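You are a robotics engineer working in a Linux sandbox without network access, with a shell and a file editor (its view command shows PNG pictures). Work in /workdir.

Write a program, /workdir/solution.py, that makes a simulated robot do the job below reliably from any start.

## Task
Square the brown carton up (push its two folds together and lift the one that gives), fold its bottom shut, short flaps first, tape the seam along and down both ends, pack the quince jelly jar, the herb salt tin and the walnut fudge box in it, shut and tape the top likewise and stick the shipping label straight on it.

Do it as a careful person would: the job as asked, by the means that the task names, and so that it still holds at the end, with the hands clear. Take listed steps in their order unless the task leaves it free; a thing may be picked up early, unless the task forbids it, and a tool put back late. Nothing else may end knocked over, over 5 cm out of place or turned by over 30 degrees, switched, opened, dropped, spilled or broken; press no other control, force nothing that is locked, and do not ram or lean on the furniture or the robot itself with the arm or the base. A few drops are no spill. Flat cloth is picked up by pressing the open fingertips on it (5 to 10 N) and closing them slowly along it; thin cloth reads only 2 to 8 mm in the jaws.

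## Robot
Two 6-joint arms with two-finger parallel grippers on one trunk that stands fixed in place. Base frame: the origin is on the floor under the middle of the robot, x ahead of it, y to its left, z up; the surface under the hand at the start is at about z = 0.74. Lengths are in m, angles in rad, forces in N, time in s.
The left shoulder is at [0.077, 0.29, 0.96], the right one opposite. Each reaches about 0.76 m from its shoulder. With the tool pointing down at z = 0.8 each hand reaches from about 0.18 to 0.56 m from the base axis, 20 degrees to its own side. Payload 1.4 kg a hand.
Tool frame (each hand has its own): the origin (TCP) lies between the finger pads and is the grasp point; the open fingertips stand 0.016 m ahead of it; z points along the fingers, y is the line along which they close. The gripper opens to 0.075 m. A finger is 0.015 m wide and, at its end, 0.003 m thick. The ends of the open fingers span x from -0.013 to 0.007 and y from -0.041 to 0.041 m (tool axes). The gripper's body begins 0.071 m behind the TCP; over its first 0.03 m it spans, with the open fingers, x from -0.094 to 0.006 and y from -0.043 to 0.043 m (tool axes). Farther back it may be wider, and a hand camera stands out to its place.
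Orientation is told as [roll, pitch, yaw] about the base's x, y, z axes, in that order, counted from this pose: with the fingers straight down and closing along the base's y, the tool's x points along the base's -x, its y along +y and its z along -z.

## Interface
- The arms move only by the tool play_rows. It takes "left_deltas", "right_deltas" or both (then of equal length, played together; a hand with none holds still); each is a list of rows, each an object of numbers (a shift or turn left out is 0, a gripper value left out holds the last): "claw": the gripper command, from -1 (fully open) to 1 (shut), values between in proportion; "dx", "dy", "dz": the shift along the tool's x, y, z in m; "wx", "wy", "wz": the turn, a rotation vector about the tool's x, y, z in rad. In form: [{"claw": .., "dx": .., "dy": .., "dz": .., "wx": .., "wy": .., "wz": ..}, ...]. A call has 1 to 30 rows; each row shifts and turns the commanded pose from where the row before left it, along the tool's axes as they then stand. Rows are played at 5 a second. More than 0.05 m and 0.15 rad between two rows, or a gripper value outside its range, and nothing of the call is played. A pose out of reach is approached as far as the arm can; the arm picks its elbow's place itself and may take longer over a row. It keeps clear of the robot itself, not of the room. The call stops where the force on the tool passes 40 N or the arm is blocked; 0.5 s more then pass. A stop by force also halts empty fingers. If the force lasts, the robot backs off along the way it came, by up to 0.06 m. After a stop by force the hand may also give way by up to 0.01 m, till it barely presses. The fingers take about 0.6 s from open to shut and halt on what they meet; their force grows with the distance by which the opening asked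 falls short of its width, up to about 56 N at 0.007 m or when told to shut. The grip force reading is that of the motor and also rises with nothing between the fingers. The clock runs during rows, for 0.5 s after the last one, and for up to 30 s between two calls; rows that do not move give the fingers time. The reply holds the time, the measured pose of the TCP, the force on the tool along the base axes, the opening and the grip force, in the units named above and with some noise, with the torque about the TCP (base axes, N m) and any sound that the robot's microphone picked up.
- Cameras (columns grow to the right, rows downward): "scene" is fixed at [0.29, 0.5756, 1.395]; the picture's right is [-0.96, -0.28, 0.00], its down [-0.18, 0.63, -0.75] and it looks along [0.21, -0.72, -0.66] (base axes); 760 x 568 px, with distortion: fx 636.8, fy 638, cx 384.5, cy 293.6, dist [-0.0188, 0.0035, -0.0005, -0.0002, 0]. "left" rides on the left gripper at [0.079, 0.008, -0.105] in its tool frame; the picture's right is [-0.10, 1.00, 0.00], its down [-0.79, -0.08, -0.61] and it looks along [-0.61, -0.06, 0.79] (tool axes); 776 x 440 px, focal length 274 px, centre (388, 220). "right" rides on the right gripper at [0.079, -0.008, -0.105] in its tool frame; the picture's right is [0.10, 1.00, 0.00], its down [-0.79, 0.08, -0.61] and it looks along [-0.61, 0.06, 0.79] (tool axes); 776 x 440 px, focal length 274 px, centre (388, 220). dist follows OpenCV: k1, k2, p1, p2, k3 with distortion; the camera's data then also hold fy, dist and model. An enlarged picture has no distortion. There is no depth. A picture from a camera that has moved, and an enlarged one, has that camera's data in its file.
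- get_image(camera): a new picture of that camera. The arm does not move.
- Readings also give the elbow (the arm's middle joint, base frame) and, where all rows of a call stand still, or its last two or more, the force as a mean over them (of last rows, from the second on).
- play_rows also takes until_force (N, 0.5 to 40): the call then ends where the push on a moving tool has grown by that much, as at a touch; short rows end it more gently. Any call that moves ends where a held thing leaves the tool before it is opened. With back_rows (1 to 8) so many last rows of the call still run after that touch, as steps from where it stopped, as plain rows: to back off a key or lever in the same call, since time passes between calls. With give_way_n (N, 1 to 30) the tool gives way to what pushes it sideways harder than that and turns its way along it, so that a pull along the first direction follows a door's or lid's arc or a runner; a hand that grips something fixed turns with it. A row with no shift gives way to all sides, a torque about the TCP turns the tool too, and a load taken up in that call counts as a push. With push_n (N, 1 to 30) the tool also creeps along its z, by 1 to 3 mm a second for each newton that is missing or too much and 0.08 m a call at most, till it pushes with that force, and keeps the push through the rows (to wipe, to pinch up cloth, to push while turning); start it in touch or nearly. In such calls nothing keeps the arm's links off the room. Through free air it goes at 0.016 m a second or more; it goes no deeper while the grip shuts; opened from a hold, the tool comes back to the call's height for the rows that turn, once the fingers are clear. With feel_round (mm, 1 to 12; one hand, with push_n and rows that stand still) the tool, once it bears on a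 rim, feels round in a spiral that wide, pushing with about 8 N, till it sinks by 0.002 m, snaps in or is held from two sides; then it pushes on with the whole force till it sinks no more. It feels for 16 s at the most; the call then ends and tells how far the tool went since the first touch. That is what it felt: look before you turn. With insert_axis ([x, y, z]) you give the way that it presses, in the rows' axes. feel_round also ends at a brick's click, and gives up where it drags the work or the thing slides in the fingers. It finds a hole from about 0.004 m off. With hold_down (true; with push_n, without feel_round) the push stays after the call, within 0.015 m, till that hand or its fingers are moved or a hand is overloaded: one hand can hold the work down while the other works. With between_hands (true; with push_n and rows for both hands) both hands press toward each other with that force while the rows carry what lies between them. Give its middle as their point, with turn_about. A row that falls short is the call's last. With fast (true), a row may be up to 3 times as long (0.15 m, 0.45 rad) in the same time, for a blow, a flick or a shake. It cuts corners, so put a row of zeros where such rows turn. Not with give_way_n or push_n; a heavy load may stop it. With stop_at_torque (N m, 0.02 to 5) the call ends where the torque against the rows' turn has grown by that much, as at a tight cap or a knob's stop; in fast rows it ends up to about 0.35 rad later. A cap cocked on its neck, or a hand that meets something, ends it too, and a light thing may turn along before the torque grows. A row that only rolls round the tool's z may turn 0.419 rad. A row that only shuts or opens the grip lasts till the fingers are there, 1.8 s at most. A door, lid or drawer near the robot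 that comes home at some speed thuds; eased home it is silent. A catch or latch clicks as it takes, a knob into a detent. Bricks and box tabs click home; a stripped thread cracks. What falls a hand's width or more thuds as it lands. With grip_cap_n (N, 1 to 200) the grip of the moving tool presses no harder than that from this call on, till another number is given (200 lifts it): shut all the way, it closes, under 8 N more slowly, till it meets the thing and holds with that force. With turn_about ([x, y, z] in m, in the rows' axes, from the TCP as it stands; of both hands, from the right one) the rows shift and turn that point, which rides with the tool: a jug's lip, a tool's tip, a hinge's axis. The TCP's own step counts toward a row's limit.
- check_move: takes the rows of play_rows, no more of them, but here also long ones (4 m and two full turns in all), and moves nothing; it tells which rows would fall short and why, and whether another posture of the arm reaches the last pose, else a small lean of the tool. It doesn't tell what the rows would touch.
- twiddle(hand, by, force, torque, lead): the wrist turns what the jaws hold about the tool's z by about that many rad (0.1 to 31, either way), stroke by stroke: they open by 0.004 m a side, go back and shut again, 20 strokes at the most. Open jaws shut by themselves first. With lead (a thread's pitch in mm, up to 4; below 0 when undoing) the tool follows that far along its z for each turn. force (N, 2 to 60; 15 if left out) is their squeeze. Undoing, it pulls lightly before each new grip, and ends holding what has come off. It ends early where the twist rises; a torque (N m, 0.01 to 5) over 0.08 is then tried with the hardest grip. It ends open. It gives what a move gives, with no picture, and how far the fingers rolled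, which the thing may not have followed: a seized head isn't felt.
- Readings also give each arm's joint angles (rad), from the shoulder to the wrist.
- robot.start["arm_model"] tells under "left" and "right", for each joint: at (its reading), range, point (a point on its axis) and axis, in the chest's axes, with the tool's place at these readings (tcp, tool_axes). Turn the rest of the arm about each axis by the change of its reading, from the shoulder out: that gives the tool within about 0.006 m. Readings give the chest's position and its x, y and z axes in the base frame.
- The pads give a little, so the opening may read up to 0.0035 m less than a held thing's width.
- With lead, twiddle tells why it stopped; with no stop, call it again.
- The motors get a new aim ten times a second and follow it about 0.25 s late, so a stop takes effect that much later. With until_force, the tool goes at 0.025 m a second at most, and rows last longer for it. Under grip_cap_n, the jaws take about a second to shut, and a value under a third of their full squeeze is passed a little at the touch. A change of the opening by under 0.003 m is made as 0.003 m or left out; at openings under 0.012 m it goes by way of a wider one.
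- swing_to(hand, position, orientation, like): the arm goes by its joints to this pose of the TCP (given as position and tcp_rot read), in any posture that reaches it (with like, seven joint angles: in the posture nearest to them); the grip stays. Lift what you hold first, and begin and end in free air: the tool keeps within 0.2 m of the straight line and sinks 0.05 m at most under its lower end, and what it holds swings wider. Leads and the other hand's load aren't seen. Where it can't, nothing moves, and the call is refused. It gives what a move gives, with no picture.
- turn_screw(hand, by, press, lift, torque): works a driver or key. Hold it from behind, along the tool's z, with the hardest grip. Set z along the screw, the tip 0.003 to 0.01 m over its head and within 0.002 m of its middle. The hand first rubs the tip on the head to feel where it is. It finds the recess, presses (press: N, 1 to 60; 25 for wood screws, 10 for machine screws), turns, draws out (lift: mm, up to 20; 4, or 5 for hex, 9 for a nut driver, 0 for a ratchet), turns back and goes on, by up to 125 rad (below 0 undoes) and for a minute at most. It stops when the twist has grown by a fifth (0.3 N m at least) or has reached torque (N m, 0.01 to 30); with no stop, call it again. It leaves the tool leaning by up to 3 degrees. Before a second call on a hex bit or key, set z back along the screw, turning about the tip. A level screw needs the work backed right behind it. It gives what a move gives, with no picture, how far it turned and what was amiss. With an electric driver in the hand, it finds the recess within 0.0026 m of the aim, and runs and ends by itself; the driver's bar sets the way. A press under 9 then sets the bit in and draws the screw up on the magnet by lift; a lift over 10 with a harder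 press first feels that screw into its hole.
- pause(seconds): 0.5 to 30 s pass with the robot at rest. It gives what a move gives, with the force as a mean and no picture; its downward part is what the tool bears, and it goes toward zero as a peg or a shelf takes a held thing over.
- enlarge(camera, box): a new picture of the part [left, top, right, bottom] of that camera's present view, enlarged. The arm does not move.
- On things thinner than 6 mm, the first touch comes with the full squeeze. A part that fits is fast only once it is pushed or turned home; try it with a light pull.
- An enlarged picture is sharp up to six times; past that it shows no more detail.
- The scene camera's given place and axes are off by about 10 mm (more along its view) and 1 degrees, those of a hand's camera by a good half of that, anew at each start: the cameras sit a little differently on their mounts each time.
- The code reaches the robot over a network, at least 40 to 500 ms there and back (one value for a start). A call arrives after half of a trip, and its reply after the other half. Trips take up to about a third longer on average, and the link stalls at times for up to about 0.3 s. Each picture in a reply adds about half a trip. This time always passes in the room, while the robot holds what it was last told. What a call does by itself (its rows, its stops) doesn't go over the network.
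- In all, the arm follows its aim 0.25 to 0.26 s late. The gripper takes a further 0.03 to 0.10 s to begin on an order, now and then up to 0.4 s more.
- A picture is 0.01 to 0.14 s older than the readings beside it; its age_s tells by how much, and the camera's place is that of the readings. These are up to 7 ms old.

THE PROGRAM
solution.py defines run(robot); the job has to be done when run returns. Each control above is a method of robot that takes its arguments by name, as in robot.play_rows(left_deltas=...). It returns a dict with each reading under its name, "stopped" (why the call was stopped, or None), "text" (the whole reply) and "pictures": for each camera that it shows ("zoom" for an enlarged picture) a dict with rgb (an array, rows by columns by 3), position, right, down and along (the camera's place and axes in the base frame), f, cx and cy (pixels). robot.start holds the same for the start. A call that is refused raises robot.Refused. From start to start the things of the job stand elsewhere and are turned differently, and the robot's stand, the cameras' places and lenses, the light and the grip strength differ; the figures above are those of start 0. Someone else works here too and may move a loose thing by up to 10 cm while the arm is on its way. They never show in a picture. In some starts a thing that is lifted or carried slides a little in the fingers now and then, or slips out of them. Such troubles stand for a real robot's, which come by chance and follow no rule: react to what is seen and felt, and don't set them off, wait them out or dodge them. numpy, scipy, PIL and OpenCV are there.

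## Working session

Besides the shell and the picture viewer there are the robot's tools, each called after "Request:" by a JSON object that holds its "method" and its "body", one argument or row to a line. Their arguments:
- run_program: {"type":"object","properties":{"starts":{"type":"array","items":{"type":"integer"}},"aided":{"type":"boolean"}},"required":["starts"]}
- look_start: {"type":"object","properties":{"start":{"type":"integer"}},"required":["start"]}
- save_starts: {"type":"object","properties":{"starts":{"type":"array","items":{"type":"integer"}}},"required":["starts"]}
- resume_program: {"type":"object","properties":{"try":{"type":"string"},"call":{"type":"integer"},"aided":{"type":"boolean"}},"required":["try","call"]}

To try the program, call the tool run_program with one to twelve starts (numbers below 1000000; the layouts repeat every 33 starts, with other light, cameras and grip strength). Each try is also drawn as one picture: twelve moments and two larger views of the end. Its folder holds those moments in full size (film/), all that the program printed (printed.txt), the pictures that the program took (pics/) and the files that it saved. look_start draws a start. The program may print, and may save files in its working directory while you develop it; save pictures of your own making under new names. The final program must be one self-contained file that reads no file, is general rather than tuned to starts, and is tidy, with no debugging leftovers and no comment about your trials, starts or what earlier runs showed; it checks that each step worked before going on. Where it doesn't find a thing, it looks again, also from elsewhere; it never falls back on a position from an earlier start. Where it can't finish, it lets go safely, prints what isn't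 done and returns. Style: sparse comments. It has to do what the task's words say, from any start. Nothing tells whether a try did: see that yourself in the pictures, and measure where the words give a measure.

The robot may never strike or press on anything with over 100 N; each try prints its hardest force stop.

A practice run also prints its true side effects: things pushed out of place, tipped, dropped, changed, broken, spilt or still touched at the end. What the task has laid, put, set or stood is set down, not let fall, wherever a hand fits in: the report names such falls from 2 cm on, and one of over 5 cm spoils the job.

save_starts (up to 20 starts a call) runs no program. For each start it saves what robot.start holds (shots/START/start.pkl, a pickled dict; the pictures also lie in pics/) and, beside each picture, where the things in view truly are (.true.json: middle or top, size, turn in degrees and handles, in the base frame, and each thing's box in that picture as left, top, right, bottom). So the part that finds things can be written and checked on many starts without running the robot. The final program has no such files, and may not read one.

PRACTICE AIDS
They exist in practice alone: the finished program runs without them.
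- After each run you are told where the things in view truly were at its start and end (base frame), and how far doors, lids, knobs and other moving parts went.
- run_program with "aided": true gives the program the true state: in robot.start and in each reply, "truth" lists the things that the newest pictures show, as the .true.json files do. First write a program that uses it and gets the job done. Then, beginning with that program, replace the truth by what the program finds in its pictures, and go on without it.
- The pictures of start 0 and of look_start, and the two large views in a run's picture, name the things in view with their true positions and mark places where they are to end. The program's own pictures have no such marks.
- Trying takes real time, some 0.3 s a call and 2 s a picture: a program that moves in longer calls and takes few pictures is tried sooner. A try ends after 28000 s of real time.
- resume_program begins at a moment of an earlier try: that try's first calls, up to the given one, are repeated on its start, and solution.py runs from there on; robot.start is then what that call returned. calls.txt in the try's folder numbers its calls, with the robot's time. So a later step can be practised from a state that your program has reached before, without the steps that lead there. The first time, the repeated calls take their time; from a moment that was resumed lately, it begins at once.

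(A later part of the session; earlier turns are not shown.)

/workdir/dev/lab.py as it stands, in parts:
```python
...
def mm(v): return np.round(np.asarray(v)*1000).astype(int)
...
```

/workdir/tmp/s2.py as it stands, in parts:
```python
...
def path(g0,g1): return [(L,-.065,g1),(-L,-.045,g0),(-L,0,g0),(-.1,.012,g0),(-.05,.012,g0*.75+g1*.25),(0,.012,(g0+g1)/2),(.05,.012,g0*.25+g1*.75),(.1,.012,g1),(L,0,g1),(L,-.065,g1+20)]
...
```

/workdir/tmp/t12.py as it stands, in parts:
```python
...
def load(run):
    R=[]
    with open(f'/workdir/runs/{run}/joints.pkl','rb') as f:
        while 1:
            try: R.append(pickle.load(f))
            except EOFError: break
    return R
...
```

Request:
{"method": "run_program", "body": {
  "starts": [12],
  "aided": true
}}

```text
start 12: the program ran to its end; ended at 348 s after 228 calls; force stops 0; side effects: none; picture: runs/081_start12/film.png
truly, at the start (base frame, m): brown carton middle [0.474, -0.157, 0.742], turned -88.0 degrees; quince jelly jar middle [0.44, 0.065, 0.777], turned -84.0 degrees; brown carton inside top [0.427, -0.159, 0.816], turned -88.0 degrees; herb salt tin middle [0.459, 0.162, 0.77], turned -97.0 degrees; walnut fudge box middle [0.342, 0.068, 0.758], turned -76.0 degrees; shipping label middle [0.566, 0.074, 0.815], turned -104.0 degrees; brown carton left bottom flap middle [0.387, -0.128, 0.748], turned to 0.0 degrees (shut 90.0, open 0.0); brown carton front bottom flap middle [0.384, -0.161, 0.742], turned to 0.0 degrees (shut 90.0, open 0.0); brown carton left wall middle [0.473, -0.124, 0.748], turned to 2.0 degrees (shut 90.0, open 0.0); brown carton back bottom flap middle [0.39, -0.305, 0.751], turned to 0.0 degrees (shut 90.0, open 0.0); brown carton right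 bottom flap middle [0.395, -0.338, 0.744], turned to -0.0 degrees (shut 90.0, open 0.0); brown carton back wall middle [0.48, -0.302, 0.751], turned to 178.0 degrees (shut 90.0, open 0.0); brown carton left top flap middle [0.559, -0.121, 0.748], turned to 0.0 degrees (shut 90.0, open 0.0); brown carton right wall middle [0.482, -0.335, 0.744], turned to 2.0 degrees (shut 90.0, open 0.0); brown carton front top flap middle [0.564, -0.153, 0.742], turned to 0.0 degrees (shut 90.0, open 0.0); brown carton back top flap middle [0.57, -0.298, 0.751], turned to 0.0 degrees (shut 90.0, open 0.0)
truly, at the end (base frame, m): brown carton middle [0.447, -0.186, 0.742], turned -68.0 degrees; quince jelly jar middle [0.44, 0.065, 0.777], turned -84.0 degrees; brown carton inside top [0.403, -0.203, 0.816], turned -68.0 degrees; herb salt tin middle [0.459, 0.162, 0.77], turned -97.0 degrees; walnut fudge box middle [0.342, 0.068, 0.758], turned -76.0 degrees; shipping label middle [0.566, 0.074, 0.815], turned -104.0 degrees; brown carton back bottom flap middle [0.405, -0.324, 0.837], turned to -0.9 degrees (shut 90.0, open 0.0); brown carton left bottom flap middle [0.348, -0.172, 0.791], turned to 0.1 degrees (shut 90.0, open 0.0); brown carton back wall middle [0.489, -0.29, 0.837], turned to 141.0 degrees (shut 90.0, open 0.0); brown carton front bottom flap middle [0.363, -0.219, 0.743], turned to 1.2 degrees (shut 90.0, open 0.0); brown carton right bottom flap middle [0.427, -0.368, 0.788], turned to 1.0 degrees (shut 90.0, open 0.0); brown carton left wall middle [0.428, -0.139, 0.791], turned to 39.0 degrees (shut 90.0, open 0.0); brown carton right wall middle [0.508, -0.337, 0.788], turned to 39.0 degrees (shut 90.0, open 0.0); brown carton back top flap middle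 [0.573, -0.257, 0.837], turned to 0.0 degrees (shut 90.0, open 0.0); brown carton left top flap middle [0.508, -0.107, 0.791], turned to -0.5 degrees (shut 90.0, open 0.0)
truly, parts that move: brown carton left bottom flap turns from 90 (shut) to 0 (open) degrees: 0 at the start, 0 to 0.1 on the way, 0.1 at the end; brown carton front bottom flap turns from 90 (shut) to 0 (open) degrees: 0 at the start, -0.2 to 1.2 on the way, 1.2 at the end; brown carton left wall turns from 90 (shut) to 0 (open) degrees: 2 at the start, 2 to 100.2 on the way, 39 at the end; brown carton back bottom flap turns from 90 (shut) to 0 (open) degrees: 0 at the start, -7.5 to 0 on the way, -0.9 at the end; brown carton right bottom flap turns from 90 (shut) to 0 (open) degrees: -0 at the start, -0.1 to 4.2 on the way, 1 at the end; brown carton back wall turns from 90 (shut) to 0 (open) degrees: 178 at the start, 79.8 to 178 on the way, 141 at the end; brown carton left top flap turns from 90 (shut) to 0 (open) degrees: 0 at the start, -0.6 to 0 on the way, -0.5 at the end; brown carton right wall turns from 90 (shut) to 0 (open) degrees: 2 at the start, 2 to 100.3 on the way, 39 at the end
9  376] e=[-1  1  1] r:[  -7 -213  332] e=[ 0 -2 -2]
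[156 261s] persist [ 465 -232  790] yaw=-67 up=0.00 wall=39.0  | err=[-2.8 -0.1  0. ] rot=[ 0.   0.  -0.2] wall+0.4  slr:0.70/1.5 
[156 261s] HITCH the right hand finds no way to stand the carton up
[157 261s] (HITCH the right hand finds no way to stand the carton up) [ 465 -232  790] yaw=-67 up=0.00 wall=39.0  l:[-490  -18  376] e=[0 2 2] r:[  -7 -211  333] e=[ 0  0 -1]
[168 276s] persist [ 465 -232  790] yaw=-67 up=0.00 wall=39.0  | err=[-3.5 -0.3  0.1] rot=[ 0.   0.  -0.2] wall+0.5  slr:0.66/1.6 
[168 276s] HITCH the right hand finds no way to stand the carton up
[169 276s] (HITCH the right hand finds no way to stand the carton up) [ 465 -232  790] yaw=-67 up=0.00 wall=39.0  l:[-491  -19  377] e=[-1  1  2] r:[  -8 -212  333] e=[-1  0 -1]
[180 290s] persist [ 465 -232  790] yaw=-67 up=0.00 wall=39.0  | err=[-2.3 -0.6  0.1] rot=[ 0.   0.  -0.3] wall+0.6  slr:0.65/1.5 
[180 290s] HITCH the right hand finds no way to stand the carton up
[181 290s] (HITCH the right hand finds no way to stand the carton up) [ 465 -232  790] yaw=-67 up=0.00 wall=39.0  l:[-490  -20  375] e=[0 0 1] r:[  -8 -211  333] e=[-1  0 -1]
[192 304s] persist [ 465 -232  790] yaw=-67 up=0.00 wall=39.0  | err=[-3.2 -1.4  0. ] rot=[ 0.   0.  -0.3] wall+0.4  slr:0.65/1.5 
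[192 304s] HITCH the right hand finds no way to stand the carton up
[193 304s] (HITCH the right hand finds no way to stand the carton up) [ 465 -232  790] yaw=-67 up=0.00 wall=39.0  l:[-491  -19  375] e=[-1  1  0] r:[  -7 -211  332] e=[-1  0 -2]
[204 318s] persist [ 465 -232  790] yaw=-67 up=0.00 wall=39.0  | err=[-3.6 -0.8  0.1] rot=[ 0.   0.  -0.2] wall+0.5  slr:0.64/1.6 
[204 318s] HITCH the right hand finds no way to stand the carton up
[205 318s] (HITCH the right hand finds no way to stand the carton up) [ 465 -232  790] yaw=-67 up=0.00 wall=39.0  l:[-491  -19  376] e=[-1  1  1] r:[  -8 -212  334] e=[-1 -1  0]
[216 332s] persist [ 465 -232  790] yaw=-67 up=0.00 wall=39.0  | err=[-2.8 -0.8 -0.1] rot=[ 0.   0.  -0.2] wall+0.3  slr:0.67/1.5 
[216 332s] HITCH the right hand finds no way to stand the carton up
[217 332s] (HITCH the right hand finds no way to stand the carton up) [ 465 -232  790] yaw=-67 up=0.00 wall=39.0  l:[-491  -20  376] e=[-1  0  1] r:[  -9 -211  333] e=[-3  0 -1]
[228 347s] persist [ 465 -232  790] yaw=-67 up=0.00 wall=39.0  | err=[-3.1 -1.7  0. ] rot=[ 0.   0.  -0.4] wall+0.4  slr:0.63/1.6 
FAILED 2 the right hand finds no way to stand the carton up
```

```bash
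cd /workdir && ls -ld --time-style=full-iso runs/08* && ls -l --time-style=full-iso runs/08*/mark_s0.pkl
```

```text
drwxr-xr-x 4 agent agent 4096 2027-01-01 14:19:02.577527981 +0000 runs/080_start5
drwxr-xr-x 4 agent agent 4096 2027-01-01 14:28:00.045547626 +0000 runs/081_start12
-rw-r--r-- 1 agent agent 1310497 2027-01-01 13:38:15.157438530 +0000 runs/080_start5/mark_s0.pkl
-rw-r--r-- 1 agent agent 1310843 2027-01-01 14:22:23.458718720 +0000 runs/081_start12/mark_s0.pkl
```

```bash
cd /workdir; grep -v "^   [0-9]" runs/080_start5/printed.txt | grep -v "TEXT.*rip$" | grep -v "^     p=" | cut -c1-200 | head -150
```

```text
  cal 0.67 0.29 [ 0.7  1.5 -1.1 -1.   0.7  0.5] [-1.9  0.1  1.  -1.4 -2.9 -0.8] trunk [  0   0   3 -10 -12   0] flat [ 520 -199] -64.0
  found box [ 0 -2] jar [-1 -2] tin [-1 -2] gun [2 1] label [-1 -2] table [ 282 -819] -1.0 1.26 3
MARK s0 call 45
[47 126s] pick_up gun at [ 553 -527] moved [6 1] err [8. 2.] 1.0 tilt 0 1
[56 140s] put_down gun at [ 360 -658] moved [0 2] err [10.8  5.5] 0.5 tilt 0 1
MARK s1 call 56
[58 159s] pick_up jar at [482  79] moved [-1  2] err [-2.6 -0.6] 0.0 tilt 0 1
[69 179s] put_down jar at [446 261] moved [-4  1] err [-4.2 -1.9] -0.0 tilt 0 1
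[73 183s] slide_flat? [ 551 -262  746] yaw=-65 up=-0.00 wall=2.0  | err=[ 1.4  0.4 -0.4] rot=[0.1 0.  0.2] wall+0.0  slr:0.63/1.2 
[83 198s] slide_flat [ 547 -238  746] yaw=-77 up=0.00 wall=2.0  | err=[ 2.3 -3.4 -0.3] rot=[-0.   0.1 -0.1] wall+0.0  slr:0.50/1.2 
[87 203s] open_up? [ 547 -238  746] yaw=-77 up=0.00 wall=2.0  | err=[ 1.2 -0.2 -0.3] rot=[-0.   0.   0.4] wall+0.0  slr:0.73/1.2 
[92 210s] (pin -0.1240 -0.0032) [ 548 -238  746] yaw=-77 up=0.00 wall=2.0  l:[  26 -122    4] e=[3 1 0] r:[258 -75  35] e=[-2 -4 -5]
[97 216s] (pin -0.1272 -0.0004) [ 547 -237  746] yaw=-77 up=0.00 wall=2.0  l:[  26 -125    3] e=[ 2  2 -1] r:[259 -75  35] e=[-2 -4 -5]
[104 226s] (touch) [ 548 -237  746] yaw=-77 up=0.00 wall=2.0  l:[  26 -125    4] e=[2 2 0] r:[252 -71  11] e=[ 2 -2  6]
[106 229s] (20) [ 547 -233  765] yaw=-77 up=0.00 wall=16.8  l:[  26 -125    4] e=[2 2 0] r:[245 -70  47] e=[ 5  1 -1]
[108 233s] (opened) [ 529 -145  814] yaw=-76 up=-0.00 wall=104.1 rb=5 l:[  26 -125    4] e=[1 4 0] r:[ 78 -78 133] e=[-6 -2  4]
[110 237s] (eased) [ 545 -210  797] yaw=-76 up=-0.00 wall=46.9  l:[  26 -125    4] e=[1 4 0] r:[218 -77 148] e=[0 0 1]
[113 240s] (unpinned) [ 545 -211  797] yaw=-76 up=-0.00 wall=46.6  l:[  20 -159   35] e=[-4 -1 -5] r:[218 -77 148] e=[0 0 1]
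[117 246s] open_up [ 545 -211  796] yaw=-76 up=-0.00 wall=46.6  | err=[ 1.4  0.3 -0.4] rot=[ 0.  -0.1  0.4] wall-0.1  slr:0.60/1.6 
MARK half call 117
[121 254s] stand_up? [ 545 -211  797] yaw=-76 up=-0.00 wall=46.6  | err=[0.6 0.5 0.3] rot=[-0.  -0.   0.4] wall+0.8 fb-7 slr:0.59/1.6 
[126 270s] (stood) [ 435 -177  872] yaw=136 up=-1.00 wall=52.3 bb=-4 l:[ 459 -184  166] e=[ 0  3 -1] r:[-17  60  37] e=[3 7 1]
[140 302s] stand_up [ 436 -169  866] yaw=137 up=-1.00 wall=52.5  | err=[ 1.  -0.3  0.1] rot=[-0.  0. -0.] wall-0.5  slr:0.46/3.1 slrr:0.45/3.0 slrrl:0.44/2.8 slrrlr:0.44/2.1 
MARK stood call 140
[153 331s] square_up? [ 436 -169  866] yaw=137 up=-1.00 wall=52.5  | err=[0.9 0.3 0.1] rot=[ 0.   0.  -0.1] wall-0.4  slr:0.46/2.9 slrr:0.43/2.5 slrrl:0.47/2.3 slrrlr:0.44/1.9 
[159 345s] (sheared) [ 444 -169  877] yaw=139 up=-1.00 wall=135.0 bb=-12 fb=-22 l:[ 76 -60  17] e=[ -4 -10  -8] r:[-55  59  35] e=[15  2 -2]
[174 372s] square_up [ 443 -183  866] yaw=134 up=-1.00 wall=89.6 fb=-10 | err=[ 0.7 -0.4  0.1] rot=[ 0.   0.  -0.3] wall+0.3  slr:0.50/4.4 slrr:0.49/3.1 slrrl:0.48/3.0 slrrlr:0.50/1.8 
MARK s2 call 174
  low l fold a short flap: m=0.33 z=[ 0.47 -0.09 -0.88]
  low r fold a short flap: m=0.34 z=[ 0.32  0.43 -0.84]
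  low l fold a short flap: m=0.33 z=[ 0.47 -0.09 -0.88]
  low r fold a short flap: m=0.34 z=[ 0.32  0.43 -0.84]
[178 378s] fold_short_flaps? [ 443 -183  866] yaw=134 up=-1.00 wall=89.6 fb=-10 | err=[ 2.8 -2.5  0.1] rot=[-0.  0.  0.] wall+0.5  slr:0.57/2.0 
[188 398s] (bent) [ 442 -181  866] yaw=135 up=-1.00 wall=88.6 fb=-10 lb=148 rb=139 l:[ 66   2 -44] e=[-1  2  2] r:[-78   3 -39] e=[-5  2  8]
[193 402s] fold_short_flaps [ 441 -180  866] yaw=135 up=-1.00 wall=88.4 fb=-10 lb=88 rb=82 | err=[ 1.9 -1.2  0.1] rot=[ 0.   0.  -0.1] wall+1.3 lb-6 slr:0.58/2.6 
MARK short0 call 193
  low l bend a long flap: m=0.47 z=[ 0.67 -0.68 -0.31]
[197 408s] pinch_end? [ 441 -180  866] yaw=135 up=-1.00 wall=88.4 fb=-10 lb=88 rb=82 | err=[ 2.4 -0.6  0.1] rot=[-0.  -0.  -0.7] wall+0.6  slr:0.67/2.4 
[206 423s] (held) [ 441 -180  866] yaw=135 up=-1.00 wall=88.4 bb=8 fb=-12 lb=90 rb=92 l:[ 79 -86  49] e=[ 1  0 -4] r:[-2 32 -1] e=[ 0  0 16]
[208 428s] (rolled) [ 442 -179  866] yaw=134 up=-1.00 wall=88.8 bb=8 fb=78 lb=90 rb=92 l:[ 79 -18   7] e=[ 3  2 -1] r:[-4 31 -1] e=[-1 -2 16]
[216 439s] let_spring [ 443 -178  866] yaw=135 up=-1.00 wall=88.1 fb=44 lb=88 rb=84 | err=[ 1.2 -0.5  0.1] rot=[0.  0.  0.1] wall+0.5  slr:0.55/2.0 
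  low l bend a long flap: m=0.50 z=[ 0.69 -0.7  -0.17]
[220 444s] pinch_end? [ 443 -178  866] yaw=135 up=-1.00 wall=88.1 fb=44 lb=88 rb=84 | err=[ 1.2 -1.   0.1] rot=[0.  0.  0.3] wall+0.5  slr:0.58/2.5 
[228 463s] (rolled) [ 445 -177  866] yaw=134 up=-1.00 wall=88.1 bb=80 fb=43 lb=89 rb=89 l:[82 21  5] e=[ 2 -1 -3] r:[ 78 202 153] e=[-2  3  0]
[234 469s] let_spring [ 441 -179  866] yaw=134 up=-1.00 wall=87.9 bb=45 fb=43 lb=88 rb=88 | err=[1.8 0.  0.1] rot=[0.  0.  0.2] wall+0.1  slr:0.52/2.3 
MARK s3 call 234
[238 476s] hold_shut? [ 441 -179  866] yaw=134 up=-1.00 wall=87.9 bb=45 fb=43 lb=88 rb=88 | err=[ 2.2 -0.8  0.1] rot=[0.  0.  0.1] wall+1.4  slr:0.61/1.9 
[241 483s] (pressed) [ 441 -178  866] yaw=134 up=-1.00 wall=88.0 bb=90 fb=90 lb=90 rb=90 l:[43 -1  3] e=[5 0 3] r:[ 75 199 152] e=[-3  3 -1]
[244 483s] hold_shut [ 441 -178  866] yaw=134 up=-1.00 wall=88.0 bb=90 fb=90 lb=90 rb=90 | err=[ 1.4 -0.7  0.1] rot=[0.  0.  0.1] wall+0.4  slr:0.65/1.8 
  low r take the gun: m=0.52 z=[ 0.3   0.17 -0.94]
[246 490s] pick_up gun at [ 349 -663] moved [-11  -5] err [-0.6  0. ] 0.9 tilt 0 1
MARK ready0 call 255
  TEXT 290 heard: snap
[293 566s] (cut) [ 441 -182  866] yaw=134 up=-1.00 wall=88.0 bb=90 fb=90 lb=90 rb=90 l:[ 61 -62   3] e=[0 1 3] r:[149  -2 -51] e=[ 2  2 -5]
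[296 569s] (lifted) [ 442 -183  866] yaw=134 up=-1.00 wall=88.0 bb=90 fb=90 lb=90 rb=90 l:[ 61 -64  26] e=[-1  0 -4] r:[151  -4 -49] e=[ 4  0 -3]
[298 575s] (left gone) [ 442 -183  866] yaw=134 up=-1.00 wall=88.0 bb=90 fb=90 lb=90 rb=90 l:[ 465 -159  195] e=[-1  0  0] r:[152  -4 -48] e=[ 4  0 -2]
[305 592s] put_down gun at [ 350 -662] moved [1 1] err [0.6 2. ] 0.9 tilt 0 1
[307 592s] taped [ 442 -183  866] yaw=134 up=-1.00 wall=88.0  | err=[ 1.6 -0.7  0.5] rot=[-0.  0.  0.] wall+0.6  sl:0.57/2.3 
  tape sl 1.0
  tape slr 1.0
  tape slr 1.0
MARK s4 call 312
[316 608s] turn_over? [ 442 -183  866] yaw=134 up=-1.00 wall=88.0 bb=90 fb=90 lb=90 rb=90 | err=[1.2 0.  0.1] rot=[-0.   0.   0.1] wall+0.1  slr:0.69/2.1 
[321 616s] (turn 10) [ 441 -181  880] yaw=128 up=-0.99 wall=88.0 bb=90 fb=90 lb=90 rb=90 l:[107   0 -76] e=[ 3 -7  1] r:[-113   -1  -54] e=[-2  2 -6]
[323 618s] (turn 36) [ 437 -175  894] yaw=120 up=-0.96 wall=88.0 bb=90 fb=90 lb=90 rb=90 l:[107  -1 -75] e=[ 4 -9 -1] r:[-114    3  -54] e=[-1  1 -3]
[325 622s] (turn 65) [ 424 -175  879] yaw=110 up=-0.99 wall=88.0 bb=90 fb=90 lb=90 rb=90 l:[106   0 -72] e=[ 4 -4 -3] r:[-114    0  -55] e=[-1  3 -2]
[327 624s] (turn 90) [ 423 -178  866] yaw=110 up=-1.00 wall=87.9 bb=90 fb=90 lb=90 rb=90 l:[106   0 -94] e=[ 0 -3  9] r:[-114   -3 -103] e=[-4  2  0]
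[333 633s] turn_over [ 423 -178  866] yaw=110 up=-1.00 wall=87.9 bb=90 fb=90 lb=90 rb=90 | err=[ 1.7 -0.1  0.2] rot=[-0.   0.  -0.1] wall+0.6  slr:0.53/2.3 
[337 640s] turn_over? [ 423 -178  866] yaw=110 up=-1.00 wall=87.9 bb=90 fb=90 lb=90 rb=90 | err=[ 2.1 -0.3  0.2] rot=[-0.  0. -0.] wall+0.1  slr:0.65/2.0 
[342 648s] (turn 10) [ 429 -175  885] yaw=111 up=-0.99 wall=87.9 bb=90 fb=90 lb=90 rb=90 l:[107  -2 -78] e=[ 2 -2  2] r:[-112    7  -58] e=[-2 -1 -2]
[344 651s] (turn 36) [ 434 -171  896] yaw=114 up=-0.81 wall=87.9 bb=90 fb=90 lb=90 rb=90 l:[107  -4 -76] e=[ 3  1 -3] r:[-113   13  -63] e=[-1 -2  0]
[346 654s] (turn 65) [ 419 -176  851] yaw=109 up=-0.96 wall=92.1  l:[107   1 -45] e=[3 2 1] r:[-113  -17  -24] e=[-3  0 -1]
[348 656s] (turn 90) [ 417 -179  802] yaw=109 up=-1.00 wall=92.1  l:[107  -1 -44] e=[1 0 2] r:[-114  -14  -35] e=[-3  0 -4]
[363 695s] turn_over [ 417 -179  795] yaw=109 up=-1.00 wall=92.1  | err=[ 2.6 -0.8 -0.3] rot=[-0.   0.   0.7] wall-1.0  slr:0.47/2.2 slrr:0.48/1.9 slrrl:0.45/1.9 slrrlr:0.46/1.6 
MARK s5 call 363
[377 726s] shift_carton? [ 417 -179  795] yaw=109 up=-1.00 wall=92.1  | err=[ 1.5 -0.7 -0.3] rot=[-0.   0.   0.1] wall-0.3  slr:0.43/2.6 slrr:0.47/2.2 slrrl:0.45/2.1 slrrlr:0.48/1.8 
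[395 763s] shift_carton [ 462 -188  795] yaw=136 up=-1.00 wall=92.1  | err=[ 1.1 -0.6 -0.2] rot=[ 0.   0.  -0.6] wall+0.0  slr:0.44/2.5 slrr:0.47/2.3 slrrl:0.50/2.2 slrrlr:0.52/1.4 
[397 767s] pick_up box at [395 119] moved [-1  0] err [-1.1 -1.3] 0.7 tilt 0 1
[406 783s] pick_up box at [452  73] moved [ 57 -46] err [-1.5 -3.3] -0.4 tilt 0 2
[408 786s] pick_up box at [452  76] moved [0 4] err [-1.4  0.2] 0.5 tilt 0 1
[417 803s] put_down box at [347   1] moved [-3  1] err [-0.7 -0.6] 0.1 tilt 0 1
[420 813s] pick_up box at [349   4] moved [2 2] err [1.4 1.9] -0.4 tilt 0 1
[430 832s] stow [ 462 -188  795] yaw=136 up=-1.00 wall=92.1  | err=[-0.9  0.8 -0.3] rot=[-0.   0.   0.6] wall-0.2  sl:0.82/3.2 sl:0.82/3.2 sll:0.69/2.6 
[436 846s] (stowed) [ 462 -188  795] yaw=136 up=-1.00 wall=92.1  l:[ 482 -162  265] e=[ 2 -1  0] r:[ 10 -29 -76] e=[-2  2  3]
[441 856s] pick_up jar at [447 261] moved [1 0] err [-3.5 -1.5] -0.0 tilt 0 1
[450 874s] put_down jar at [348 -18] moved [-2  2] err [-0.5 -3.2] 0.0 tilt 0 1
[453 882s] pick_up jar at [351 -15] moved [3 4] err [2.  0.3] 0.0 tilt 0 1
[463 902s] stow [ 462 -188  795] yaw=136 up=-1.00 wall=92.1  | err=[-2.   1.  -0.2] rot=[ 0.  -0.   1.1] wall-0.3  sl:0.79/3.2 sl:0.79/3.2 sll:0.74/2.8 
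[469 913s] (stowed) [ 462 -188  795] yaw=136 up=-1.00 wall=92.1  l:[ 484 -164  264] e=[ 4 -3 -1] r:[  5  25 -42] e=[3 2 5]
[474 924s] pick_up tin at [512 175] moved [-3  1] err [-3.7 -0.7] -0.0 tilt 0 1
[483 942s] put_down tin at [348 -20] moved [-2  0] err [ 1.3 -4. ] -0.0 tilt 0 1
[486 950s] pick_up tin at [348 -17] moved [0 3] err [ 1.3 -0.8] -0.0 tilt 0 1
[494 968s] stow [ 462 -188  795] yaw=136 up=-1.00 wall=92.1  | err=[-2.2  2.3 -0.2] rot=[ 0.  -0.   0.7] wall-0.2  sl:0.69/3.4 sl:0.69/3.4 sll:0.62/2.6 
[500 979s] (stowed) [ 462 -188  795] yaw=136 up=-1.00 wall=92.1  l:[ 482 -158  265] e=[2 2 0] r:[ 68  22 -60] e=[-2  0  2]
MARK s6 call 503
  low r fold a short flap: m=0.55 z=[ 0.21  0.36 -0.91]
  low r fold a short flap: m=0.55 z=[ 0.21  0.36 -0.91]
[516 1012s] fold_short_flaps? [ 462 -188  795] yaw=136 up=-1.00 wall=92.1  | err=[ 1.8 -1.3 -0.2] rot=[ 0.  -0.  -0.4] wall+0.6 bb+6 slr:0.42/2.1 slrr:0.45/1.9 slrrl:0.50/1.7 slrrlr:0.51/1.3 
[524 1029s] (bent) [ 462 -188  795] yaw=136 up=-1.00 wall=92.1 lb=140 rb=119 l:[ 56   1 -29] e=[-8  0  6] r:[-69   1 -41] e=[-2  2  6]
[529 1033s] fold_short_flaps [ 462 -188  795] yaw=136 up=-1.00 wall=92.1 lb=83 rb=70 | err=[ 1.5 -2.2 -0.2] rot=[-0.   0.  -0.4] wall-0.4  slr:0.50/2.0 
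MARK short1 call 529
  low l bend a long flap: m=0.32 z=[ 0.7  -0.69 -0.17]
[533 1040s] pinch_end? [ 462 -188  795] yaw=136 up=-1.00 wall=92.1 lb=83 rb=70 | err=[ 1.  -1.7 -0.2] rot=[-0.   0.  -0.2] wall-0.3  slr:0.63/2.2 
[540 1052s] (held) [ 461 -188  795] yaw=135 up=-1.00 wall=92.1 lb=102 rb=103 l:[ 69 -77  53] e=[ 0 -1  0] r:[  0  46 -14] e=[ 3 10  3]
[542 1057s] (rolled) [ 461 -188  795] yaw=135 up=-1.00 wall=92.1 fb=78 lb=106 rb=115 l:[ 70 -16   8] e=[0 3 0] r:[  2  46 -27] e=[  5   9 -10]
[550 1068s] let_spring [ 460 -187  795] yaw=135 up=-1.00 wall=92.1 fb=44 lb=84 rb=88 | err=[ 1.9 -1.  -0.2] rot=[ 0.  -0.  -0.1] wall-0.1  slr:0.52/1.9 
  low l bend a long flap: m=0.17 z=[ 0.69 -0.7  -0.17]
[560 1094s] pinch_end? [ 460 -187  795] yaw=135 up=-1.00 wall=92.1 fb=44 lb=84 rb=88 | err=[ 1.2 -0.3 -0.2] rot=[ 0.  -0.   0.5] wall-0.2  slr:0.46/2.1 slrr:0.49/2.0 slrrl:0.55/1.8 
[568 1112s] (rolled) [ 461 -187  795] yaw=134 up=-1.00 wall=91.0 bb=80 fb=43 lb=89 rb=89 l:[78 16  5] e=[ 1 -5 -3] r:[ 99 205 228] e=[0 0 3]
[574 1118s] let_spring [ 461 -187  795] yaw=134 up=-1.00 wall=91.0 bb=45 fb=43 lb=87 rb=87 | err=[ 2.2 -1.1 -0.2] rot=[-0.   0.   0.2] wall+0.6  slr:0.50/2.0 
MARK s7 call 574
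[578 1124s] hold_shut? [ 461 -187  795] yaw=134 up=-1.00 wall=91.0 bb=45 fb=43 lb=87 rb=87 | err=[ 2.  -1.  -0.3] rot=[-0.   0.   0.3] wall+0.4  slr:0.64/1.7 
[583 1134s] (pressed) [ 461 -187  795] yaw=134 up=-1.00 wall=91.0 bb=90 fb=90 lb=90 rb=90 l:[41 -1  2] e=[ 3 -1  2] r:[100 204 229] e=[1 0 5]
[586 1134s] hold_shut [ 461 -187  795] yaw=134 up=-1.00 wall=91.0 bb=90 fb=90 lb=90 rb=90 | err=[ 1.4 -1.  -0.3] rot=[-0.   0.   0.1] wall+0.5  slr:0.65/1.8 
  low r take the gun: m=0.52 z=[ 0.29  0.18 -0.94]
[588 1141s] pick_up gun at [ 349 -664] moved [-1 -2] err [0.1 0. ] 0.6 tilt 0 1
MARK ready1 call 597
  SHORT 613 move hold_aside left hand out of reach, approached as far as the arm can
  TEXT 613 left hand out of reach, approached as far as the arm can: row 1 (row 1: the arm would meet the other arm; short by 0.003 m and 0.0 rad)
[613 1183s] HITCH a hand fell short
[614 1183s] (HITCH a hand fell short) [ 461 -187  795] yaw=134 up=-1.00 wall=91.1 bb=90 fb=90 lb=90 rb=90 l:[39  0  2] e=[0 0 0] r:[-61  -2  14] e=[ 1 -2  2]
  SHORT 615 press let_be left hand out of reach, approached as far as the arm can
  TEXT 615 left hand out of reach, approached as far as the arm can: row 1 (row 1: the arm would meet the other arm; short by 0.024 m and 0.035 rad)
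  SHORT 616 grip let_go left hand out of reach, approached as far as the arm can
  TEXT 616 left hand out of reach, approached as far as the arm can: row 1 (row 1: the arm would meet the other arm; short by 0.026 m and 0.035 rad)
  TEXT 621 heard: snap
[627 1210s] put_down gun at [ 349 -664] moved [-1  0] err [1.5 2.3] 1.7 tilt 0 1
[631 1216s] persist [ 461 -187  795] yaw=134 up=-1.00 wall=91.1 bb=90 fb=90 lb=90 rb=90 | err=[ 2.2 -0.8 -0.2] rot=[0.  0.  0.1] wall+0.4  slr:0.52/1.8 
[635 1223s] hold_shut? [ 461 -187  795] yaw=134 up=-1.00 wall=91.1 bb=90 fb=90 lb=90 rb=90 | err=[ 1.9 -1.  -0.2] rot=[0.  0.  0.1] wall+0.6  slr:0.62/1.7 
[640 1232s] (pressed) [ 461 -187  795] yaw=134 up=-1.00 wall=91.1 bb=90 fb=90 lb=90 rb=90 l:[55 -4  1] e=[17 -3  2] r:[ 98 205 224] e=[-1  1 -1]
[643 1232s] hold_shut [ 461 -187  795] yaw=134 up=-1.00 wall=91.1 bb=90 fb=90 lb=90 rb=90 | err=[ 3.6 -1.9 -0.2] rot=[ 0.  -0.  -0.5] wall+1.3  slr:0.57/1.9 
  low r take the gun: m=0.52 z=[ 0.29  0.18 -0.94]
[645 1240s] pick_up gun at [ 347 -667] moved [-2 -3] err [-0.1 -0.3] 1.3 tilt 0 1
MARK ready1 call 653
  SHORT 669 move hold_aside left hand out of reach, approached as far as the arm can
  TEXT 669 left hand out of reach, approached as far as the arm can: row 2 (row 2: the arm would meet the other arm; short by 0.012 m and 0.0 rad)
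  TEXT 688 heard: snap
[691 1315s] (cut) [ 463 -189  795] yaw=134 up=-1.00 wall=91.1 bb=90 fb=90 lb=90 rb=90 l:[ 59 -56   2] e=[1 6 2] r:[146  -2 -48] e=[ 2  1 -2]
[694 1318s] (lifted) [ 463 -189  795] yaw=134 up=-1.00 wall=91.1 bb=90 fb=90 lb=90 rb=90 l:[ 56 -59  41] e=[-2  3 11] r:[147  -3 -46] e=[2 0 0]
[696 1324s] (left gone) [ 463 -189  795] yaw=134 up=-1.00 wall=91.1 bb=90 fb=90 lb=90 rb=90 l:[ 487 -148  263] e=[ 1  0 -2] r:[147  -4 -46] e=[ 3 -1  0]
[703 1341s] put_down gun at [ 348 -663] moved [1 3] err [0.8 2.1] 1.0 tilt 0 1
[708 1350s] taped [ 463 -189  795] yaw=134 up=-1.00 wall=91.1 bb=90 fb=90 lb=90 rb=90 | err=[-0.1  2.3 -0.3] rot=[ 0. -0.  0.] wall+1.0  sl:0.49/2.3 slr:0.55/1.9 
  tape sl 1.0
  tape slr 1.0
  tape slr 1.0
MARK s8 call 713
[718 1368s] stick_label [ 463 -189  795] yaw=134 up=-1.00 wall=91.1 bb=90 fb=90 lb=90 rb=90 | err=[-0.5  2.3 -0.3] rot=[ 0.  -0.   0.2] wall+0.6  sl:0.48/2.3 slr:0.55/1.9 
[721 1377s] take_label label at [625  98] moved [-3  2] err [-4.3 -0.1] 0.7 tilt 0 1
  label sl [-1.9  4.2  0.3 -0.9  6.3  8.1] 0.64 [2.  2.8 3.2] true [ 0  4 -5] -5.4 28
[731 1392s] stick_label [ 463 -189  795] yaw=134 up=-1.00 wall=91.1 bb=90 fb=90 lb=90 rb=90 | err=[ 1.4 -0.5 -0.3] rot=[ 0.  -0.  -0.3] wall+0.8  sl:0.72/2.3 
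```

```bash
cd /workdir && head -40 runs/081_start12/printed.txt | cut -c1-200
```

```text
  cal 0.49 0.29 [-0.9  1.2 -0.6  2.7  0.2 -1.3] [ 0.8  0.1  0.3  0.1 -0.7 -5. ] trunk [ 0  0  2 -1 -8  1] flat [ 469 -151] -87.0
  found box [2 0] jar [3 0] tin [3 1] gun [-2  1] label [ 2 -1] table [ 274 -821] 2.0 1.26 4
MARK s0 call 45
[47 116s] pick_up gun at [ 436 -511] moved [ 2 -1] err [-0.1 -0. ] 0.2 tilt 0 1
[58 131s] put_down gun at [ 357 -661] moved [-3 -1] err [-2.1 -0.5] 0.4 tilt 0 1
MARK s1 call 58
[62 138s] open_up? [ 474 -223  746] yaw=-86 up=0.00 wall=2.0  | err=[-2.2  1.  -0.2] rot=[-0.1 -0.   0.3] wall+0.0  slr:0.80/1.3 
[67 144s] (pin -0.1240 0.0038) [ 474 -223  746] yaw=-86 up=0.00 wall=2.0  l:[  22 -130    3] e=[ 0 -3 -1] r:[255 -75  40] e=[-1 -2  0]
[72 149s] (pin -0.1202 0.0003) [ 475 -224  746] yaw=-86 up=0.00 wall=2.0  l:[  23 -127    5] e=[ 2 -3  1] r:[254 -77  40] e=[-2 -2  0]
[77 156s] (touch) [ 475 -224  746] yaw=-86 up=0.00 wall=2.0  l:[  25 -127    5] e=[ 4 -3  1] r:[250 -77   7] e=[ 3 -1  3]
[79 159s] (20) [ 481 -210  768] yaw=-84 up=-0.00 wall=19.5  l:[  26 -127    5] e=[1 2 2] r:[241 -92  47] e=[-1 -2 -1]
[81 162s] (opened) [ 474 -125  815] yaw=-83 up=0.00 wall=100.2 rb=4 l:[  26 -128    5] e=[0 4 2] r:[ 86 -93 129] e=[ 0 -6 -1]
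[83 165s] (eased) [ 482 -190  794] yaw=-83 up=-0.00 wall=43.1  l:[  26 -128    5] e=[0 4 2] r:[220 -97 145] e=[ 0 -2 -2]
[86 169s] (unpinned) [ 482 -190  794] yaw=-83 up=-0.00 wall=43.1  l:[  24 -166   39] e=[0 0 0] r:[220 -97 146] e=[ 0 -2 -1]
[90 174s] open_up [ 482 -190  793] yaw=-83 up=-0.00 wall=43.1  | err=[-3.1  0.2 -0.2] rot=[-0.1 -0.1 -1. ] wall+0.2  slr:0.54/2.1 
MARK half call 90
[94 182s] stand_up? [ 482 -190  794] yaw=-83 up=-0.00 wall=43.1  | err=[-1.4  2.8 -0.6] rot=[-0.1 -0.1  0.3] wall-0.1  slr:0.60/2.1 
  TEXT 96 stopped in row 4 (right hand): the held thing left the tool; the commanded pose is now the measured one
[96 186s] HITCH the arm was stopped (stopped in row 4 (right hand): the held thing left the tool; the commanded pose is now the measured one)
[97 186s] (HITCH the arm was stopped (stopped in row 4 (right hand): the held thing left the tool; the commanded pose is now the measured one)) [ 484 -187  788] yaw=-86 up=-0.12 wall=26.5 bb=-6 l:[-40
[108 202s] persist [ 465 -232  790] yaw=-67 up=0.00 wall=39.0  | err=[-2.8 -0.   0.2] rot=[ 0.   0.  -0.2] wall+0.6  slr:0.70/1.5 
[108 202s] HITCH the right hand finds no way to stand the carton up
[109 202s] (HITCH the right hand finds no way to stand the carton up) [ 465 -232  790] yaw=-67 up=0.00 wall=39.0  l:[-490  -20  376] e=[0 0 1] r:[  -6 -210  335] e=[1 1 1]
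[120 218s] persist [ 465 -232  790] yaw=-67 up=0.00 wall=39.0  | err=[-3.5 -0.8  0.5] rot=[ 0.   0.  -0.3] wall+0.9  slr:0.66/1.5 
[120 218s] HITCH the right hand finds no way to stand the carton up
[121 218s] (HITCH the right hand finds no way to stand the carton up) [ 465 -232  790] yaw=-67 up=0.00 wall=39.0  l:[-490  -19  376] e=[0 1 2] r:[  -7 -213  334] e=[-1 -2  0]
[132 232s] persist [ 465 -232  790] yaw=-67 up=0.00 wall=39.0  | err=[-3.6 -0.5  0.3] rot=[ 0.   0.  -0.2] wall+0.7  slr:0.68/1.5 
[132 232s] HITCH the right hand finds no way to stand the carton up
[133 232s] (HITCH the right hand finds no way to stand the carton up) [ 465 -232  790] yaw=-67 up=0.00 wall=39.0  l:[-490  -19  376] e=[0 1 1] r:[  -7 -211  332] e=[ 0  0 -2]
[144 247s] persist [ 465 -232  790] yaw=-67 up=0.00 wall=39.0  | err=[-3.9 -0.6  0.2] rot=[ 0.   0.  -0.2] wall+0.6  slr:0.66/1.6 
[144 247s] HITCH the right hand finds no way to stand the carton up
[145 247s] (HITCH the right hand finds no way to stand the carton up) [ 465 -232  790] yaw=-67 up=0.00 wall=39.0  l:[-491  -19  376] e=[-1  1  1] r:[  -7 -213  332] e=[ 0 -2 -2]
[156 261s] persist [ 465 -232  790] yaw=-67 up=0.00 wall=39.0  | err=[-2.8 -0.1  0. ] rot=[ 0.   0.  -0.2] wall+0.4  slr:0.70/1.5 
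[156 261s] HITCH the right hand finds no way to stand the carton up
[157 261s] (HITCH the right hand finds no way to stand the carton up) [ 465 -232  790] yaw=-67 up=0.00 wall=39.0  l:[-490  -18  376] e=[0 2 2] r:[  -7 -211  333] e=[ 0  0 -1]
[168 276s] persist [ 465 -232  790] yaw=-67 up=0.00 wall=39.0  | err=[-3.5 -0.3  0.1] rot=[ 0.   0.  -0.2] wall+0.5  slr:0.66/1.6 
[168 276s] HITCH the right hand finds no way to stand the carton up
[169 276s] (HITCH the right hand finds no way to stand the carton up) [ 465 -232  790] yaw=-67 up=0.00 wall=39.0  l:[-491  -19  377] e=[-1  1  2] r:[  -8 -212  333] e=[-1  0 -1]
[180 290s] persist [ 465 -232  790] yaw=-67 up=0.00 wall=39.0  | err=[-2.3 -0.6  0.1] rot=[ 0.   0.  -0.3] wall+0.6  slr:0.65/1.5 
[180 290s] HITCH the right hand finds no way to stand the carton up
```

View /workdir/runs/080_start5/film.png

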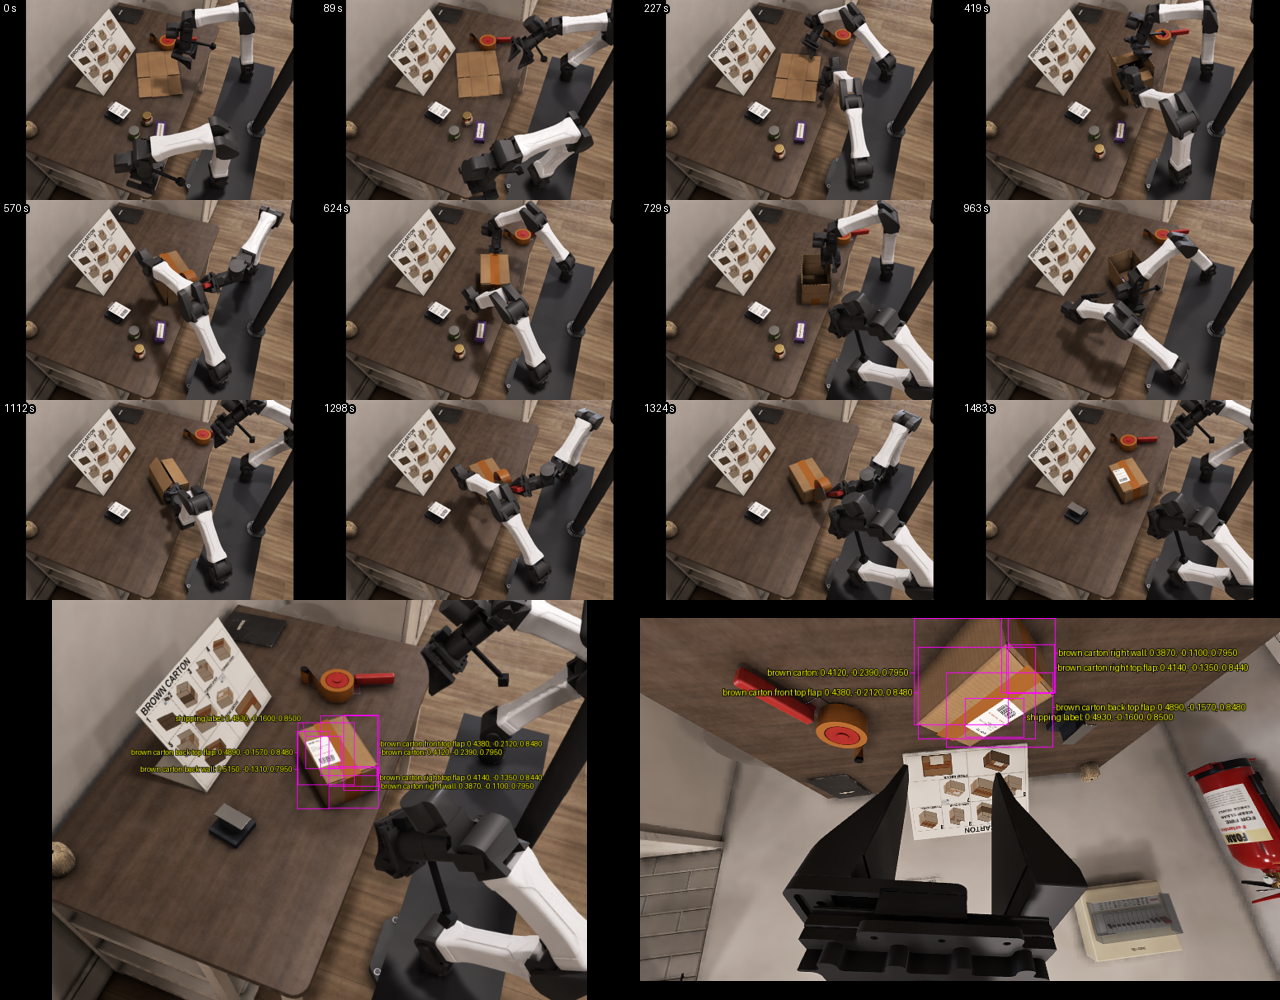

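```bash
cd /workdir && python - <<'EOF'
import os,glob,re,numpy as np
r='runs/080_start5/'
calls=[l.split() for l in open(r+'calls.txt')]
calls=[c for c in calls if c[0].isdigit()]
T={int(c[0]):(float(c[1]),c[3]) for c in calls}
ev=sorted((int(re.search(r'_(\d+)',os.path.basename(f)).group(1)),os.path.getmtime(f)) for f in glob.glob(r+'fit_*.pkl')+glob.glob(r+'see_*.pkl'))
A=[];b=[]
for (n0,t0),(n1,t1) in zip(ev,ev[1:]):
    k=[T[i][1] for i in range(n0+1,n1+1)]
    A.append([T[n1][0]-T[n0][0],k.count('play_rows'),k.count('get_image'),k.count('enlarge')]); b.append(t1-t0)
    if n1>n0: print(n0,n1,[round(x) for x in A[-1]],round(b[-1]),end=' | ')
from scipy.optimize import nnls
print('\n',nnls(np.array(A,float),np.array(b))[0],np.sum(A,0),sum(b))
EOF
cat > tmp/t22.py <<'EOF'
import sys; sys.path.insert(0,'/workdir/tmp')
from t12 import *
R=load(sys.argv[1]); a,b=int(sys.argv[2]),int(sys.argv[3])
for r in R:
    if a<=r['n']<=b: print(r['n'],r['hand'][0],r['who'][:28].ljust(28),'cmd-read',mm(r['cmd']-r['read']),'give',mm(r['give']),'lag',r['lag'].round(),'read',mm(fk(r['hand'],r['read'])[:3,3]))
EOF
python tmp/t22.py 079_start0 372 390; python tmp/t22.py 081_start12 94 106
```

```text
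47 56 [15, 8, 1, 0] 22 | 56 58 [18, 1, 1, 0] 30 | 58 69 [20, 10, 1, 0] 25 | 69 73 [5, 1, 2, 1] 8 | 73 83 [15, 7, 2, 1] 24 | 83 87 [5, 1, 2, 1] 8 | 87 117 [43, 18, 11, 1] 66 | 117 121 [8, 1, 2, 1] 10 | 121 140 [47, 12, 6, 1] 69 | 140 153 [28, 7, 5, 1] 34 | 153 174 [42, 13, 6, 1] 69 | 174 178 [6, 1, 2, 1] 10 | 178 193 [24, 10, 3, 1] 42 | 193 197 [6, 1, 2, 1] 10 | 197 216 [31, 14, 4, 1] 71 | 216 220 [5, 1, 2, 1] 8 | 220 234 [25, 9, 3, 1] 49 | 234 238 [7, 1, 2, 1] 10 | 238 244 [8, 2, 3, 1] 16 | 244 246 [6, 1, 1, 0] 12 | 246 305 [101, 55, 4, 0] 256 | 305 307 [1, 0, 1, 1] 3 | 307 316 [16, 3, 4, 2] 24 | 316 333 [25, 10, 6, 1] 50 | 333 337 [8, 1, 2, 1] 11 | 337 363 [54, 16, 9, 1] 86 | 363 377 [31, 8, 5, 1] 36 | 377 395 [36, 12, 5, 1] 48 | 395 397 [5, 1, 1, 0] 4 | 397 406 [16, 7, 1, 1] 24 | 406 408 [2, 1, 1, 0] 3 | 408 417 [17, 8, 1, 0] 24 | 417 420 [10, 2, 1, 0] 10 | 420 430 [19, 7, 2, 1] 30 | 430 441 [24, 9, 2, 0] 37 | 441 450 [18, 8, 1, 0] 23 | 450 453 [7, 2, 1, 0] 7 | 453 463 [20, 7, 2, 1] 29 | 463 474 [22, 9, 2, 0] 32 | 474 483 [19, 8, 1, 0] 27 | 483 486 [8, 2, 1, 0] 8 | 486 494 [18, 5, 2, 1] 27 | 494 516 [44, 15, 6, 1] 58 | 516 529 [22, 8, 3, 1] 39 | 529 533 [7, 1, 2, 1] 9 | 533 550 [28, 12, 4, 1] 62 | 550 560 [24, 5, 4, 1] 28 | 560 574 [25, 9, 3, 1] 48 | 574 578 [7, 1, 2, 1] 9 | 578 586 [10, 4, 3, 1] 19 | 586 588 [6, 1, 1, 0] 12 | 588 627 [69, 37, 2, 0] 157 | 627 631 [7, 1, 2, 1] 10 | 631 635 [7, 1, 2, 1] 9 | 635 643 [10, 4, 3, 1] 16 | 643 645 [6, 1, 1, 0] 12 | 645 703 [102, 54, 4, 0] 239 | 703 708 [9, 2, 2, 1] 11 | 708 718 [18, 4, 4, 2] 23 | 718 721 [9, 2, 1, 0] 9 | 721 731 [17, 6, 2, 2] 28 | 731 768 [67, 32, 4, 1] 136 | 768 779 [18, 10, 1, 0] 27 | 
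 [0.45870951 3.45015507 0.         0.52603842] [1352.7  510.   172.    45. ] 2352.184532403946
372 r roll_on.play                 cmd-read [ 18 -59   5 -50 -37  24] give [  4 -25 -23 -65 -34   4] lag [ 1. -1.  1. -1.  1.  1.] read [ 504 -238 1142]
373 r roll_on.play                 cmd-read [ 13 -20  13  41 -20  24] give [ 2  7  9 33 -2  5] lag [ 1. -1.  1. -1.  1.  1.] read [ 503 -240 1133]
374 r roll_on.play                 cmd-read [ 23 -17  11  44 -57  73] give [  2   8  11  48 -11  26] lag [ 1. -1.  1. -1.  1. -1.] read [ 449 -196 1129]
375 l press.play                   cmd-read [ 16  43  18  11  29 -10] give [0 0 0 0 0 0] lag [-0.  1.  1. -1.  1. -0.] read [ 416 -129  961]
377 l press.play                   cmd-read [-1 18 16 -8  3 -5] give [0 0 0 0 0 0] lag [-0.  1.  1. -1.  1. -0.] read [ 418 -129  961]
378 l grip.play                    cmd-read [-1 18 12 -4  5 -4] give [0 0 0 0 0 0] lag [-0.  1.  1. -1.  1. -0.] read [ 417 -129  960]
379 l move.play                    cmd-read [  5 -29  13  23  12   7] give [0 0 0 0 0 0] lag [ 1. -1.  1.  1.  1.  1.] read [ 388 -106 1001]
380 l travel.play                  cmd-read [ -6 -12   9  20 -15 -10] give [0 0 0 0 0 0] lag [-1. -1.  1.  1. -1. -1.] read [ 360  309 1041]
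381 r press.play                   cmd-read [   3  -36  -11 -121   -1  -31] give [  0 -21 -26 -92  -3 -23] lag [ 1. -1.  1. -1.  1. -1.] read [ 423 -181 1098]
382 r move.play                    cmd-read [  2  -5 -52 -57  -7 -29] give [  0 -21 -25 -94  -3 -23] lag [ 0.  1. -1.  1.  0. -1.] read [ 430 -182 1148]
383 r travel.play                  cmd-read [ -5   4 -33  37 -53  18] give [  0 -24 -11  19 -74   5] lag [-1.  1. -1.  1.  1.  1.] read [ 325 -711  796]
384 r move.play                    cmd-read [ -5  11 -10  21 -54   8] give [  0 -24 -11  18 -74   5] lag [-1.  1.  1. -1.  1.  0.] read [ 324 -712  771]
385 r move.play                    cmd-read [-2 28  0  0 22  3] give [0 0 0 0 0 0] lag [-1.  1.  1. -1.  1.  0.] read [ 322 -712  760]
386 r grip.play                    cmd-read [ -1  25   5 -64  20   9] give [0 0 0 0 0 0] lag [-1.  1.  1. -1.  1.  0.] read [ 317 -701  762]
387 r move.play                    cmd-read [  4 -32 -16  14  10   6] give [0 0 0 0 0 0] lag [ 0. -1. -1.  1.  1.  1.] read [ 324 -711  822]
389 r travel.play                  cmd-read [ 10 -21  17 -13  13 -11] give [0 0 0 0 0 0] lag [ 1. -1.  1. -1.  1. -1.] read [ 371 -295 1042]
95 r move.play                    cmd-read [ 12  11 -21 -17  16  24] give [0 0 0 0 0 0] lag [ 1.  1. -1. -1.  1.  1.] read [ 388 -208  839]
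96 r stand_up.play                cmd-read [  23   76 -777  744   18   37] give [0 0 0 0 0 0] lag [ 1.  1. -1.  1.  1.  1.] read [ 387 -208  838]
98 l press.play                   cmd-read [-13  -2   9  15 -17 -15] give [0 0 0 0 0 0] lag [-1. -1.  1.  1. -1. -1.] read [ 222  257 1133]
99 l grip.play                    cmd-read [-13  -1   9  15 -17 -15] give [0 0 0 0 0 0] lag [-1. -1.  1.  1. -1. -1.] read [ 222  257 1133]
100 l move.play                    cmd-read [ 18   9 -19  23  11  11] give [0 0 0 0 0 0] lag [ 0.  1. -1.  1. -0. -0.] read [ 192  268 1179]
101 l sweep.play                   cmd-read [  5  -5  15 -31   2   3] give [0 0 0 0 0 0] lag [-1. -1.  1. -1. -1. -1.] read [ 226  258 1135]
102 r press.play                   cmd-read [  5  14 -12  16  12  13] give [0 0 0 0 0 0] lag [ 1.  1. -1.  1.  1.  1.] read [ 389 -208  840]
103 r grip.play                    cmd-read [  5  13 -11   6   9  13] give [0 0 0 0 0 0] lag [ 1.  1. -1.  1.  1.  1.] read [ 388 -208  838]
104 r move.play                    cmd-read [ -5 -18 -14   4 -23  -7] give [0 0 0 0 0 0] lag [-1. -1. -1.  1. -1. -1.] read [ 365 -245  879]
105 r sweep.play                   cmd-read [  5 -14 -16  22  13  21] give [0 0 0 0 0 0] lag [ 1. -1. -1.  1.  1.  1.] read [ 246 -260 1093]
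```

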